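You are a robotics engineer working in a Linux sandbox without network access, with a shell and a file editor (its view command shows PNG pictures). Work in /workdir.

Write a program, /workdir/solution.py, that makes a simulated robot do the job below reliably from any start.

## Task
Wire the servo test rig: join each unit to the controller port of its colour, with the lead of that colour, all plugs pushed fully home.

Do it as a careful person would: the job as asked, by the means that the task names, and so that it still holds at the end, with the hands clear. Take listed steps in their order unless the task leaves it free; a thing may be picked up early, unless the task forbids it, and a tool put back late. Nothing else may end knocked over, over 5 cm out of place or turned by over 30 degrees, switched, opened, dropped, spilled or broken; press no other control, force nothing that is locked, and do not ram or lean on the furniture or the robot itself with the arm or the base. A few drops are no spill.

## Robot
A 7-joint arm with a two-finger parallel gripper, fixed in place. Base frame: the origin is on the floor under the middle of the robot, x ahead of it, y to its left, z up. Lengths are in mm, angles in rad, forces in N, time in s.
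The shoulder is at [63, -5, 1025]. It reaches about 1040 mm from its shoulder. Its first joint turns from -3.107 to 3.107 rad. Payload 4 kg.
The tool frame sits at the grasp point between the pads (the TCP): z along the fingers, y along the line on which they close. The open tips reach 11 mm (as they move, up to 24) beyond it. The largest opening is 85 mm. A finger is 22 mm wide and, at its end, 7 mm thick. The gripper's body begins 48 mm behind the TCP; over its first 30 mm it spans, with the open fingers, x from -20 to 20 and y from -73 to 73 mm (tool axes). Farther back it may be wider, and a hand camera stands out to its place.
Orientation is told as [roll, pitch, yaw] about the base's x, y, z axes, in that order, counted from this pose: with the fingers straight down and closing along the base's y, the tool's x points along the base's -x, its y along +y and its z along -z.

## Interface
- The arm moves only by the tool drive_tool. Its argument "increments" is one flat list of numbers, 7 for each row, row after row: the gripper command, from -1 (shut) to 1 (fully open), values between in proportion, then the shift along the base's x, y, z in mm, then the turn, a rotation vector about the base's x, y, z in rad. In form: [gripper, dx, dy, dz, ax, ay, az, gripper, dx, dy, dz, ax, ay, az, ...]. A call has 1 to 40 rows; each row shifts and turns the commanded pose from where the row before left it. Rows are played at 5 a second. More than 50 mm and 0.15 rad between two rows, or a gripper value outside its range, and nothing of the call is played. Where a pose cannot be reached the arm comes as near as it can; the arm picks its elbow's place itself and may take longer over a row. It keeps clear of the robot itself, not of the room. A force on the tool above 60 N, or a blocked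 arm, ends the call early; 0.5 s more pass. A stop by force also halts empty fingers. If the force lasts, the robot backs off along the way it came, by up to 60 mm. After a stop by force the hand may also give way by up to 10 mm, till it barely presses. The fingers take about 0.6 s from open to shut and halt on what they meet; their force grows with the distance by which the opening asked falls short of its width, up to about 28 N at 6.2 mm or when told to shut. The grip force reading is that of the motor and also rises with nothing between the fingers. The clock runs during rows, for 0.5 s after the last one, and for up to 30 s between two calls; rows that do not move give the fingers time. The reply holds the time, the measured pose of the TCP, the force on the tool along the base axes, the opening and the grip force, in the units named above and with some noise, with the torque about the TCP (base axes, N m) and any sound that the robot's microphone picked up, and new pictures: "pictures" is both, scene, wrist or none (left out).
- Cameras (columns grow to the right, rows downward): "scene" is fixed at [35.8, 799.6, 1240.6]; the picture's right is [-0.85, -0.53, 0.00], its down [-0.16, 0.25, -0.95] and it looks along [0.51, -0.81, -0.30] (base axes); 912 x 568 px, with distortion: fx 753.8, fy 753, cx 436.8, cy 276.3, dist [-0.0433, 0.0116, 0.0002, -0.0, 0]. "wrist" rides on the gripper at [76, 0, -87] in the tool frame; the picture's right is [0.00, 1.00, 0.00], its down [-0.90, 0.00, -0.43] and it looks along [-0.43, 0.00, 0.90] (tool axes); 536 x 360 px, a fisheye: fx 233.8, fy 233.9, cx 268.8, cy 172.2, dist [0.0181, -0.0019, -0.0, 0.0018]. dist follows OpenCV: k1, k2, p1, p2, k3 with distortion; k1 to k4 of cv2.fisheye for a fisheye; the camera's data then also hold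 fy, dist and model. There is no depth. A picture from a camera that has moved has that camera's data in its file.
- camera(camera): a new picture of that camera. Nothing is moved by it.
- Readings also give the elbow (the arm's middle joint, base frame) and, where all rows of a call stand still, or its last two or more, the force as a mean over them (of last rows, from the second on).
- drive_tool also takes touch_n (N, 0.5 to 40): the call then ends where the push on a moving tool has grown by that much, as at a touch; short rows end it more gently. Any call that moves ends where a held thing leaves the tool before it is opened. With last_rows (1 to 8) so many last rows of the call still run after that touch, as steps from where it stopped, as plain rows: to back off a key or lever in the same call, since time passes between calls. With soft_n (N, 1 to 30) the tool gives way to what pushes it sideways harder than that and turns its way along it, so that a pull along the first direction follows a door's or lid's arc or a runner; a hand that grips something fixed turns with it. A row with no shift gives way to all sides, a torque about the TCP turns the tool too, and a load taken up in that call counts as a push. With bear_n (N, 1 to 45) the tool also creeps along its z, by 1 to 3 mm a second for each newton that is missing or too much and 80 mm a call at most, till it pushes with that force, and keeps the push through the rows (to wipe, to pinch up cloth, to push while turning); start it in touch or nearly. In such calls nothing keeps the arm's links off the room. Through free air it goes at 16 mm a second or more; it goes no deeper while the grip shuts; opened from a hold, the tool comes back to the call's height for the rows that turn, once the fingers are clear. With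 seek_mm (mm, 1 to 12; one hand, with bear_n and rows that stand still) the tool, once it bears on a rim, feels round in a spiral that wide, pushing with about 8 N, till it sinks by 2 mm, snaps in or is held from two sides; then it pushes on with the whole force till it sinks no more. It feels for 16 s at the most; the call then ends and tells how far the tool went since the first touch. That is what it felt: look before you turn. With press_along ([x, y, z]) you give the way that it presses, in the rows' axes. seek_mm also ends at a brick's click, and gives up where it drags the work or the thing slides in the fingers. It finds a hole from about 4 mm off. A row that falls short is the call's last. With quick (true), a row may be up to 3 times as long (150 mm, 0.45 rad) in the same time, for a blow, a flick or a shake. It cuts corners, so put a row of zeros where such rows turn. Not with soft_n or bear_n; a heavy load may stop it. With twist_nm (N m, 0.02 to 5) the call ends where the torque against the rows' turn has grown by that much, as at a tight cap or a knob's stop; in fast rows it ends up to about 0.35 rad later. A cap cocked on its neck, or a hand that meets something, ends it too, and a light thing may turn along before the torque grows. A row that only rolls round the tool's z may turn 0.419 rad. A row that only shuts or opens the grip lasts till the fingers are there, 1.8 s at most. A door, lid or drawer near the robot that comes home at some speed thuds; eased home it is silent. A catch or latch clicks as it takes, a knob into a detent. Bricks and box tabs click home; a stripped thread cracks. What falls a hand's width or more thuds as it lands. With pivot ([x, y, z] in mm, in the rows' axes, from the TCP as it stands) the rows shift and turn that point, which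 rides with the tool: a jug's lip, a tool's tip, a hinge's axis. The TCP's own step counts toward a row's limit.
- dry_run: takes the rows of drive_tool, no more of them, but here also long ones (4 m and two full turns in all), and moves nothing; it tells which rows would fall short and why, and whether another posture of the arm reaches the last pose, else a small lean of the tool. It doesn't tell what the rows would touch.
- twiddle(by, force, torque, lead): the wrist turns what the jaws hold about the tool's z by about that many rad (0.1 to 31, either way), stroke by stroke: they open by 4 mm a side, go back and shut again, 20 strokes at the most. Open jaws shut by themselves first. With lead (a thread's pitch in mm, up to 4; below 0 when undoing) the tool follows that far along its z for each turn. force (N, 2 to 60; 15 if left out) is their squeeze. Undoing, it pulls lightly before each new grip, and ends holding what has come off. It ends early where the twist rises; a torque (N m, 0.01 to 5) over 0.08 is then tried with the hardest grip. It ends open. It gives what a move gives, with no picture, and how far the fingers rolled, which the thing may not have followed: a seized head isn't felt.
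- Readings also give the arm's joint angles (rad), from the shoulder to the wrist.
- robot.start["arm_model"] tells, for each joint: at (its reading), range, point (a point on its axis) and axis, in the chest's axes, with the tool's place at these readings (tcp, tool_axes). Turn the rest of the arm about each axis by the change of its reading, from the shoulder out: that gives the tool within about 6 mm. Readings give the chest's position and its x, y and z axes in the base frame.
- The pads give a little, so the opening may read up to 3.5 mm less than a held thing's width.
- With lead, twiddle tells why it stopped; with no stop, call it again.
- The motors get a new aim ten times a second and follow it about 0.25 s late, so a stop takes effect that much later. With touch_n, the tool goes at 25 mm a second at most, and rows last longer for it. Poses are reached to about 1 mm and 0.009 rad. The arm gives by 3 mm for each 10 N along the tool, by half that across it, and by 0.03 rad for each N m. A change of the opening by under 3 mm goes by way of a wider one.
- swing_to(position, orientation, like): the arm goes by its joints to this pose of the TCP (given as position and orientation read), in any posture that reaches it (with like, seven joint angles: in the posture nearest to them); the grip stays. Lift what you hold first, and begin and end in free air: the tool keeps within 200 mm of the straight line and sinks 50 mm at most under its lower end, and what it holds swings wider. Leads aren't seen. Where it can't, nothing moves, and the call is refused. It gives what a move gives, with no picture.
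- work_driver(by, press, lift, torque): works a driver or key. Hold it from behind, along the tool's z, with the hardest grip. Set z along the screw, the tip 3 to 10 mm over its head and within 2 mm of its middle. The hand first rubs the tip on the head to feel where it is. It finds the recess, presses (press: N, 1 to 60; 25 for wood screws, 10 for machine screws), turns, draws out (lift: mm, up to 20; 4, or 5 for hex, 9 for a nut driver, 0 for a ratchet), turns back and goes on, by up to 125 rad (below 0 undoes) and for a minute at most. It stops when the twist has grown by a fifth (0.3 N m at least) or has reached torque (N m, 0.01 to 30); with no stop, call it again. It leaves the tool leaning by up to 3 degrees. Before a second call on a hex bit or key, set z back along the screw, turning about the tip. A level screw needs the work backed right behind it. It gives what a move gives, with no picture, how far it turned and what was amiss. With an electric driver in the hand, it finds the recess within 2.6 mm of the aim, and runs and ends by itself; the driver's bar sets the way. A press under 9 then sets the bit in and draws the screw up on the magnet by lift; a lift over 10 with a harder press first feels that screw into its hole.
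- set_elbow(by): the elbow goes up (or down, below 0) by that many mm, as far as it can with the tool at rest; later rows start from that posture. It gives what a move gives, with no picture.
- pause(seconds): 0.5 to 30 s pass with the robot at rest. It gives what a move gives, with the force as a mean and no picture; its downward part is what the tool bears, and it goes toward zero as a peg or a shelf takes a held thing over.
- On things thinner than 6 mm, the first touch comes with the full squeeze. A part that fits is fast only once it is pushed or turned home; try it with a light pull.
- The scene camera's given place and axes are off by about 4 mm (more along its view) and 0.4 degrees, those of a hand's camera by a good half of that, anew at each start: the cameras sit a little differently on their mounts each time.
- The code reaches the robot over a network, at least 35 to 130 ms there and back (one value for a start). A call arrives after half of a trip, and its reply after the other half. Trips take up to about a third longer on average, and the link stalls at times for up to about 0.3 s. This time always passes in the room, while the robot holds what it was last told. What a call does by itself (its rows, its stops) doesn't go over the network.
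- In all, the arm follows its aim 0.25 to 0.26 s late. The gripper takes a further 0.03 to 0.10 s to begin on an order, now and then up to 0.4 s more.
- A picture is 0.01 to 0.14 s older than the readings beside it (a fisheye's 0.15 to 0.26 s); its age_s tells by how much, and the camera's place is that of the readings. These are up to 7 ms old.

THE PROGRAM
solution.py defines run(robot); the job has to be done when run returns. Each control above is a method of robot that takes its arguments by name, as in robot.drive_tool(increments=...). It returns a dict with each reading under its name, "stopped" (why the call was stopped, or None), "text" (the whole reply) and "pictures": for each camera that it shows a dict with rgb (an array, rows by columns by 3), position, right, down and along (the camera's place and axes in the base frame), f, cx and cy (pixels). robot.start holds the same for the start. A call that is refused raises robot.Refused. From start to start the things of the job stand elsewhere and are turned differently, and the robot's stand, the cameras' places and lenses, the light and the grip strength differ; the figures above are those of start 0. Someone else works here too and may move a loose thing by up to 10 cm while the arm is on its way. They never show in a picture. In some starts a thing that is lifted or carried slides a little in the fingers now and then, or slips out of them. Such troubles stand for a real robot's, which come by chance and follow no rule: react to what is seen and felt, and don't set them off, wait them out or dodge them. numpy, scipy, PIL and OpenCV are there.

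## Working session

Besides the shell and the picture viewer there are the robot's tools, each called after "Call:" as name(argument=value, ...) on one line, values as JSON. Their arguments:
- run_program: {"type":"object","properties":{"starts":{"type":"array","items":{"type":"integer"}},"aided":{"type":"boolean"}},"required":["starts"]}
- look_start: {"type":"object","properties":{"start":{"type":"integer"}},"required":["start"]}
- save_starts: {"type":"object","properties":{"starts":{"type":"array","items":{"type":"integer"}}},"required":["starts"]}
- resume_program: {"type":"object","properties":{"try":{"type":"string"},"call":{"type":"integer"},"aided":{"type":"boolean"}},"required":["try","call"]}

Start 0 reads:
time_s: 0.0
position: [401.3, 240.7, 1133.5]
orientation: [0.0, 0.0, 0.0]
force: [0.2, -0.5, -1.2]
torque: [-0.02, 0.01, 0.02]
gripper_width: 85.4
grip_force: 0.2
joint angles: [0.496, 0.257, -0.162, 1.285, 0.04, 1.604, 2.491]
elbow: [157.7, 43.9, 1430.3]
chest position: [0.1, 0.1, 1024.8]
chest axes: [[1.0, -0.0002, 0.0], [0.0002, 1.0, 0.0], [0.0, 0.0, 1.0]]
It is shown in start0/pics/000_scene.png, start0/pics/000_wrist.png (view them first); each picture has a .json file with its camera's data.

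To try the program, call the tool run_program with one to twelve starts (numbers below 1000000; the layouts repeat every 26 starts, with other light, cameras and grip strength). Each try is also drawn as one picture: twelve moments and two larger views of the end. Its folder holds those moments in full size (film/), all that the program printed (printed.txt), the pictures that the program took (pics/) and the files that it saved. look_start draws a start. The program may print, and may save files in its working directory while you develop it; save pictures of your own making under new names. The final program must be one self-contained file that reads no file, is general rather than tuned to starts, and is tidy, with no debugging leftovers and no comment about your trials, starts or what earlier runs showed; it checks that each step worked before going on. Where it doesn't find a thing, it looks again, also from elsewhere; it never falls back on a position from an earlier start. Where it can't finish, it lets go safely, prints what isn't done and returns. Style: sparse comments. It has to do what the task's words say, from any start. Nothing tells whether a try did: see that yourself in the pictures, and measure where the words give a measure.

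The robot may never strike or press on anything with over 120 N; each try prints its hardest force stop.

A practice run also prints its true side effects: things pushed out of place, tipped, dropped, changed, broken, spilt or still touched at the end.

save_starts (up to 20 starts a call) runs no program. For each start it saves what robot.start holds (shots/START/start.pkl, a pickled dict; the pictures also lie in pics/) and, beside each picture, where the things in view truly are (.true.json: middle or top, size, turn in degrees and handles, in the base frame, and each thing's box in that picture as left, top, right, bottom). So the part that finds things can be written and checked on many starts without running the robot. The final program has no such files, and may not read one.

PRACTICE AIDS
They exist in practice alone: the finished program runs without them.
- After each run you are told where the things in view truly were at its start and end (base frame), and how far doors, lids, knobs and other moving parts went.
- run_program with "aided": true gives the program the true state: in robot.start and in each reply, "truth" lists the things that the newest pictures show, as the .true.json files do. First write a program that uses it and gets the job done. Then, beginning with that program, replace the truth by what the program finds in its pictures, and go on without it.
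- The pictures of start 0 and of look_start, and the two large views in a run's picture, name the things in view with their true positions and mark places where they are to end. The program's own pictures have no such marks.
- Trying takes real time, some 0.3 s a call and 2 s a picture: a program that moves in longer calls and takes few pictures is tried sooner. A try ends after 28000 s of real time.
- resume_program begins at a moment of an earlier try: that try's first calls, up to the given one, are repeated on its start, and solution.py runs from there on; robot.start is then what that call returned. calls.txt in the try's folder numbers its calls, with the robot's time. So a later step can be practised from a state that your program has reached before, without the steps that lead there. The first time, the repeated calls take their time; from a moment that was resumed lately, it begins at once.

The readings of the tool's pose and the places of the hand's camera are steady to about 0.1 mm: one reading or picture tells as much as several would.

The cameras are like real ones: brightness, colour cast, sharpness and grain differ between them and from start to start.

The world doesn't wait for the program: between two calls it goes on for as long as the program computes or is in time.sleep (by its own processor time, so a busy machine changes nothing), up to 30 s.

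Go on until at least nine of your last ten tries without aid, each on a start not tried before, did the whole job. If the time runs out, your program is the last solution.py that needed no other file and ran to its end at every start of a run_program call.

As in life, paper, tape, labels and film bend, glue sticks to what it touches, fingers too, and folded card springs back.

```bash
cd /workdir; ls -laR . | head -50; cat start0/pics/*.json; nproc; free -g; python3 -c "import cv2, numpy, scipy; print(cv2.__version__, numpy.__version__, scipy.__version__)"; pip list 2>/dev/null
```

```text
.:
total 16
drwxr-xr-x  4 agent agent 4096 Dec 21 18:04 .
drwxr-xr-x 22 root  root  4096 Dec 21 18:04 ..
drwxr-xr-x  2 agent agent 4096 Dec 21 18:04 pics
drwxr-xr-x  3 agent agent 4096 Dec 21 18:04 start0

./pics:
total 8
drwxr-xr-x 2 agent agent 4096 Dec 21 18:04 .
drwxr-xr-x 4 agent agent 4096 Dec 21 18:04 ..

./start0:
total 12
drwxr-xr-x 3 agent agent 4096 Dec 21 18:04 .
drwxr-xr-x 4 agent agent 4096 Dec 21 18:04 ..
drwxr-xr-x 2 agent agent 4096 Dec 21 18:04 pics

./start0/pics:
total 940
drwxr-xr-x 2 agent agent   4096 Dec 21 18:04 .
drwxr-xr-x 3 agent agent   4096 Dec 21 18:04 ..
-rw-r--r-- 1 agent agent    270 Jan  1  1970 000_scene.json
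-rw-r--r-- 1 agent agent 673953 Jan  1  1970 000_scene.png
-rw-r--r-- 1 agent agent    268 Jan  1  1970 000_wrist.json
-rw-r--r-- 1 agent agent 268705 Jan  1  1970 000_wrist.png
{"position": [35.8, 799.6, 1240.6], "right": [-0.8478, -0.5303, 0.0], "down": [-0.1577, 0.2521, -0.9548], "along": [0.5063, -0.8094, -0.2974], "f": 753.8, "cx": 436.8, "cy": 276.3, "fy": 753.0, "dist": [-0.0433, 0.0116, 0.0002, -0.0, 0], "model": "radial", "age_s": 0.1}{"position": [326.0, 241.1, 1221.6], "right": [0.0007, 1.0, 0.0001], "down": [0.9027, -0.0007, 0.4302], "along": [0.4302, -0.0001, -0.9027], "f": 233.8, "cx": 268.8, "cy": 172.2, "fy": 233.9, "dist": [0.0181, -0.0019, -0.0, 0.0018], "model": "fisheye", "age_s": 0.176}2
               total        used        free      shared  buff/cache   available
Mem:               3           0           3           0           0           3
Swap:              0           0           0
4.12.0 2.3.5 1.16.1
```

View /workdir/start0/pics/000_scene.png

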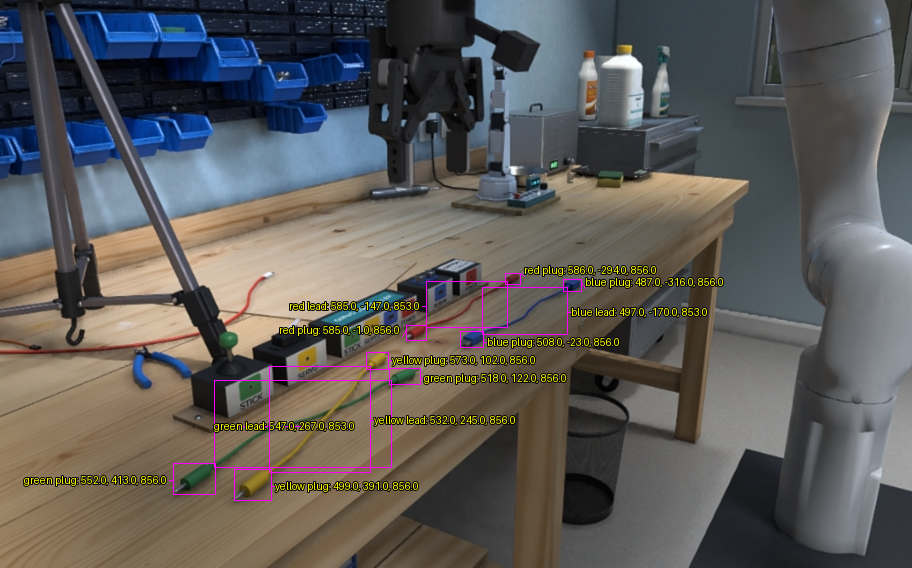

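View /workdir/start0/pics/000_wrist.png

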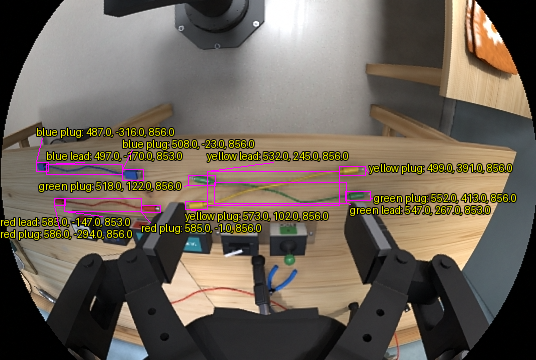

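Call:
save_starts(starts=[0,1,2,3,4,5,6,7,8,9,10,11,12])

```text
shots/0: start.pkl, pics/000_scene.true.json, pics/000_wrist.true.json
shots/1: start.pkl, pics/000_scene.true.json, pics/000_wrist.true.json
shots/2: start.pkl, pics/000_scene.true.json, pics/000_wrist.true.json
shots/3: start.pkl, pics/000_scene.true.json, pics/000_wrist.true.json
shots/4: start.pkl, pics/000_scene.true.json, pics/000_wrist.true.json
shots/5: start.pkl, pics/000_scene.true.json, pics/000_wrist.true.json
shots/6: start.pkl, pics/000_scene.true.json, pics/000_wrist.true.json
shots/7: start.pkl, pics/000_scene.true.json, pics/000_wrist.true.json
shots/8: start.pkl, pics/000_scene.true.json, pics/000_wrist.true.json
shots/9: start.pkl, pics/000_scene.true.json, pics/000_wrist.true.json
shots/10: start.pkl, pics/000_scene.true.json, pics/000_wrist.true.json
shots/11: start.pkl, pics/000_scene.true.json, pics/000_wrist.true.json
shots/12: start.pkl, pics/000_scene.true.json, pics/000_wrist.true.json
```

```bash
cd /workdir; ls -R shots | head -40; ls pics | head; cat shots/0/*.true.json shots/0/pics/*.true.json 2>/dev/null | head -150
```

```text
shots:
0
1
10
11
12
2
3
4
5
6
7
8
9

shots/0:
pics
start.pkl

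shots/0/pics:
000_scene.json
000_scene.png
000_scene.true.json
000_wrist.json
000_wrist.png
000_wrist.true.json

shots/1:
pics
start.pkl

shots/1/pics:
000_scene.json
000_scene.png
000_scene.true.json
000_wrist.json
000_wrist.png
000_wrist.true.json

shots/10:
{"time_s": 0.0, "things": [{"name": "green lead", "centre": [547.0, 267.0, 853.0], "corners": [[555.0, 390.0, 856.0], [555.0, 390.0, 856.0], [522.0, 144.0, 856.0], [522.0, 144.0, 856.0]], "top_z": 856.0, "box": [214, 380, 391, 467]}, {"name": "green plug", "centre": [552.0, 413.0, 856.0], "size": [13.0, 13.0, 50.0], "yaw": 7.0, "tilt": 90, "foot_top_z": [849.0, 864.0], "box": [173, 463, 215, 494]}, {"name": "green plug", "centre": [518.0, 122.0, 856.0], "size": [13.0, 13.0, 50.0], "yaw": -11.0, "tilt": 90, "foot_top_z": [849.0, 864.0], "box": [389, 368, 420, 384]}, {"name": "yellow lead", "centre": [532.0, 245.0, 856.0], "corners": [[570.0, 125.0, 856.0], [502.0, 368.0, 856.0], [502.0, 368.0, 856.0], [570.0, 125.0, 856.0]], "top_z": 861.0, "box": [269, 366, 370, 472]}, {"name": "yellow plug", "centre": [499.0, 391.0, 856.0], "size": [13.0, 13.0, 50.0], "yaw": 8.0, "tilt": 90, "foot_top_z": [847.0, 866.0], "box": [234, 469, 271, 500]}, {"name": "yellow plug", "centre": [573.0, 102.0, 856.0], "size": [13.0, 13.0, 50.0], "yaw": 8.0, "tilt": 90, "foot_top_z": [847.0, 866.0], "box": [366, 352, 388, 369]}, {"name": "blue lead", "centre": [497.0, -170.0, 853.0], "corners": [[506.0, -44.0, 856.0], [506.0, -44.0, 856.0], [489.0, -295.0, 856.0], [489.0, -295.0, 856.0]], "top_z": 856.0, "box": [482, 287, 567, 334]}, {"name": "blue plug", "centre": [508.0, -23.0, 856.0], "size": [17.0, 13.0, 45.0], "yaw": -4.0, "tilt": 90, "foot_top_z": [850.0, 863.0], "box": [460, 331, 483, 347]}, {"name": "blue plug", "centre": [487.0, -316.0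, 856.0], "size": [17.0, 13.0, 45.0], "yaw": -4.0, "tilt": 90, "foot_top_z": [850.0, 863.0], "box": [563, 279, 581, 291]}, {"name": "red lead", "centre": [585.0, -147.0, 853.0], "corners": [[586.0, -273.0, 856.0], [585.0, -21.0, 856.0], [585.0, -21.0, 856.0], [586.0, -273.0, 856.0]], "top_z": 856.0, "box": [426, 281, 507, 327]}, {"name": "red plug", "centre": [585.0, -1.0, 856.0], "size": [13.0, 13.0, 46.0], "yaw": 0.0, "tilt": 90, "foot_top_z": [849.0, 864.0], "box": [406, 325, 426, 340]}, {"name": "red plug", "centre": [586.0, -294.0, 856.0], "size": [13.0, 13.0, 46.0], "yaw": 0.0, "tilt": 90, "foot_top_z": [849.0, 864.0], "box": [505, 273, 520, 284]}]}{"time_s": 0.0, "things": [{"name": "green lead", "centre": [547.0, 267.0, 853.0], "corners": [[555.0, 390.0, 856.0], [555.0, 390.0, 856.0], [522.0, 144.0, 856.0], [522.0, 144.0, 856.0]], "top_z": 856.0, "box": [214, 182, 346, 203]}, {"name": "green plug", "centre": [552.0, 413.0, 856.0], "size": [13.0, 13.0, 50.0], "yaw": 7.0, "tilt": 90, "foot_top_z": [849.0, 864.0], "box": [345, 191, 370, 200]}, {"name": "green plug", "centre": [518.0, 122.0, 856.0], "size": [13.0, 13.0, 50.0], "yaw": -11.0, "tilt": 90, "foot_top_z": [849.0, 864.0], "box": [188, 175, 215, 185]}, {"name": "yellow lead", "centre": [532.0, 245.0, 856.0], "corners": [[570.0, 125.0, 856.0], [502.0, 368.0, 856.0], [502.0, 368.0, 856.0], [570.0, 125.0, 856.0]], "top_z": 861.0, "box": [207, 171, 339, 205]}, {"name": "yellow plug", "centre": [499.0, 391.0, 856.0], "size": [13.0, 13.0, 50.0], "yaw": 8.0, "tilt": 90, "foot_top_z": [847.0, 866.0], "box": [339, 166, 365, 175]}, {"name": "yellow plug", "centre": [573.0, 102.0, 856.0], "size": [13.0, 13.0, 50.0], "yaw": 8.0, "tilt": 90, "foot_top_z": [847.0, 866.0], "box": [185, 201, 207, 209]}, {"name": "blue lead",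 "centre": [497.0, -170.0, 853.0], "corners": [[506.0, -44.0, 856.0], [506.0, -44.0, 856.0], [489.0, -295.0, 856.0], [489.0, -295.0, 856.0]], "top_z": 856.0, "box": [46, 164, 122, 174]}, {"name": "blue plug", "centre": [508.0, -23.0, 856.0], "size": [17.0, 13.0, 45.0], "yaw": -4.0, "tilt": 90, "foot_top_z": [850.0, 863.0], "box": [122, 169, 143, 180]}, {"name": "blue plug", "centre": [487.0, -316.0, 856.0], "size": [17.0, 13.0, 45.0], "yaw": -4.0, "tilt": 90, "foot_top_z": [850.0, 863.0], "box": [36, 162, 48, 171]}, {"name": "red lead", "centre": [585.0, -147.0, 853.0], "corners": [[586.0, -273.0, 856.0], [585.0, -21.0, 856.0], [585.0, -21.0, 856.0], [586.0, -273.0, 856.0]], "top_z": 856.0, "box": [64, 198, 141, 211]}, {"name": "red plug", "centre": [585.0, -1.0, 856.0], "size": [13.0, 13.0, 46.0], "yaw": 0.0, "tilt": 90, "foot_top_z": [849.0, 864.0], "box": [141, 205, 160, 212]}, {"name": "red plug", "centre": [586.0, -294.0, 856.0], "size": [13.0, 13.0, 46.0], "yaw": 0.0, "tilt": 90, "foot_top_z": [849.0, 864.0], "box": [54, 198, 65, 205]}]}
```

Call:
save_starts(starts=[13,14,15,16,17,18,19,20,21,22,23,24,25])

```text
shots/13: start.pkl, pics/000_scene.true.json, pics/000_wrist.true.json
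shots/14: start.pkl, pics/000_scene.true.json, pics/000_wrist.true.json
shots/15: start.pkl, pics/000_scene.true.json, pics/000_wrist.true.json
shots/16: start.pkl, pics/000_scene.true.json, pics/000_wrist.true.json
shots/17: start.pkl, pics/000_scene.true.json, pics/000_wrist.true.json
shots/18: start.pkl, pics/000_scene.true.json, pics/000_wrist.true.json
shots/19: start.pkl, pics/000_scene.true.json, pics/000_wrist.true.json
shots/20: start.pkl, pics/000_scene.true.json, pics/000_wrist.true.json
shots/21: start.pkl, pics/000_scene.true.json, pics/000_wrist.true.json
shots/22: start.pkl, pics/000_scene.true.json, pics/000_wrist.true.json
shots/23: start.pkl, pics/000_scene.true.json, pics/000_wrist.true.json
shots/24: start.pkl, pics/000_scene.true.json, pics/000_wrist.true.json
shots/25: start.pkl, pics/000_scene.true.json, pics/000_wrist.true.json
```

```bash
cd /workdir; python3 -c "
import pickle,numpy as np
d=pickle.load(open('shots/0/start.pkl','rb'))
for k,v in d.items():
    if k=='pictures':
        for c,p in v.items():
            print(c,{a:(b if a!='rgb' else b.shape) for a,b in p.items()})
    else: print(k,v)
from PIL import Image
im=Image.open('shots/0/pics/000_scene.png').crop((150,230,610,520)).resize((1380,870),Image.LANCZOS); im.save('/tmp/a.png')
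"
```

```text
stopped None
text time_s: 0.0
position: [401.3, 240.7, 1133.5]
orientation: [0.0, 0.0, 0.0]
force: [0.2, -0.5, -1.2]
torque: [-0.02, 0.01, 0.02]
gripper_width: 85.4
grip_force: 0.2
joint angles: [0.496, 0.257, -0.162, 1.285, 0.04, 1.604, 2.491]
elbow: [157.7, 43.9, 1430.3]
chest position: [0.1, 0.1, 1024.8]
chest axes: [[1.0, -0.0002, 0.0], [0.0002, 1.0, 0.0], [0.0, 0.0, 1.0]]
time_s 0.0
position [401.3, 240.7, 1133.5]
orientation [0.0, 0.0, 0.0]
force [0.2, -0.5, -1.2]
torque [-0.02, 0.01, 0.02]
gripper_width 85.4
grip_force 0.2
joint angles [0.496, 0.257, -0.162, 1.285, 0.04, 1.604, 2.491]
elbow [157.7, 43.9, 1430.3]
chest position [0.1, 0.1, 1024.8]
chest axes [[1.0, -0.0002, 0.0], [0.0002, 1.0, 0.0], [0.0, 0.0, 1.0]]
scene {'position': array([  35.8,  799.6, 1240.6]), 'right': array([-0.8478, -0.5303,  0.    ]), 'down': array([-0.1577,  0.2521, -0.9548]), 'along': array([ 0.5063, -0.8094, -0.2974]), 'f': 753.8, 'cx': 436.8, 'cy': 276.3, 'fy': 753.0, 'dist': array([-0.0433,  0.0116,  0.0002, -0.    ,  0.    ]), 'model': 'radial', 'age_s': 0.1, 'rgb': (568, 912, 3)}
wrist {'position': array([ 326. ,  241.1, 1221.6]), 'right': array([7.e-04, 1.e+00, 1.e-04]), 'down': array([ 9.027e-01, -7.000e-04,  4.302e-01]), 'along': array([ 4.302e-01, -1.000e-04, -9.027e-01]), 'f': 233.8, 'cx': 268.8, 'cy': 172.2, 'fy': 233.9, 'dist': array([ 0.0181, -0.0019, -0.    ,  0.0018]), 'model': 'fisheye', 'age_s': 0.176, 'rgb': (360, 536, 3)}
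arm_model {'at': [0.4955, 0.25587, -0.16162, 1.28474, 0.04084, 1.60396, 2.49076], 'range': [[-3.05433, 3.05433], [-2.19911, 2.19911], [-3.05433, 3.05433], [0.03491, 2.53073], [-3.05433, 3.05433], [-2.04204, 2.04204], [-3.05433, 3.05433]], 'point': [[60.0, 0.0, -128.4], [62.6, -4.7, 0.0], [112.4, 15.0, 203.5], [155.4, 45.3, 407.3], [317.3, 176.6, 414.5], [401.4, 240.8, 418.1], [401.3, 241.0, 250.6]], 'axis': [[0.0, 0.0, 1.0], [-0.4755, 0.8797, 0.0], [-0.2226, -0.1203, -0.9675], [-0.6063, 0.7942, 0.0407], [-0.7953, -0.6053, -0.0333], [-0.6057, 0.7957, 0.0], [-0.0001, 0.0, 1.0]], 'slides': [False, False, False, False, False, False, False], 'tcp': [401.3, 241.0, 108.6], 'tool_axes': [[-1.0, 0.0002, -0.0001], [0.0002, 1.0, 0.0001], [0.0001, 0.0, -1.0]]}
```

View /tmp/a.png

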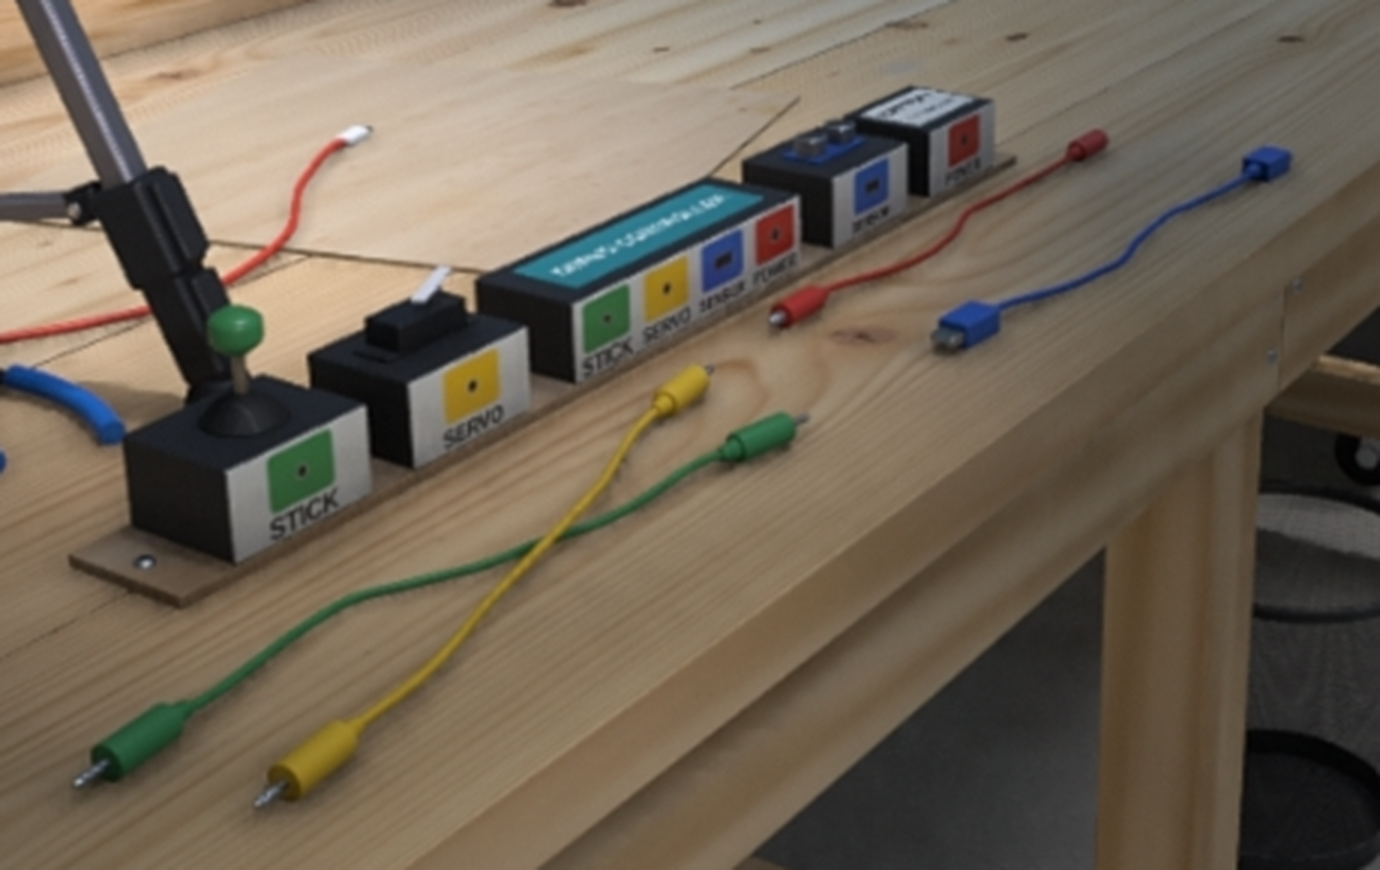

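```bash
cd /workdir; python3 -c "
from PIL import Image, ImageDraw
for k,rng in enumerate([range(0,9),range(9,18),range(18,26)]):
    W=Image.new('RGB',(608*3,379*3))
    for i,s in enumerate(rng):
        im=Image.open(f'shots/{s}/pics/000_scene.png').resize((608,379),Image.LANCZOS)
        ImageDraw.Draw(im).text((5,5),str(s),fill='yellow')
        W.paste(im,((i%3)*608,(i//3)*379))
    W.save(f'/tmp/s{k}.png')
for k,rng in enumerate([range(0,9),range(9,18),range(18,26)]):
    W=Image.new('RGB',(536*3,360*3))
    for i,s in enumerate(rng):
        im=Image.open(f'shots/{s}/pics/000_wrist.png')
        ImageDraw.Draw(im).text((5,5),str(s),fill='yellow')
        W.paste(im,((i%3)*536,(i//3)*360))
    W.save(f'/tmp/w{k}.png')
"
```

```text
(no output)
```

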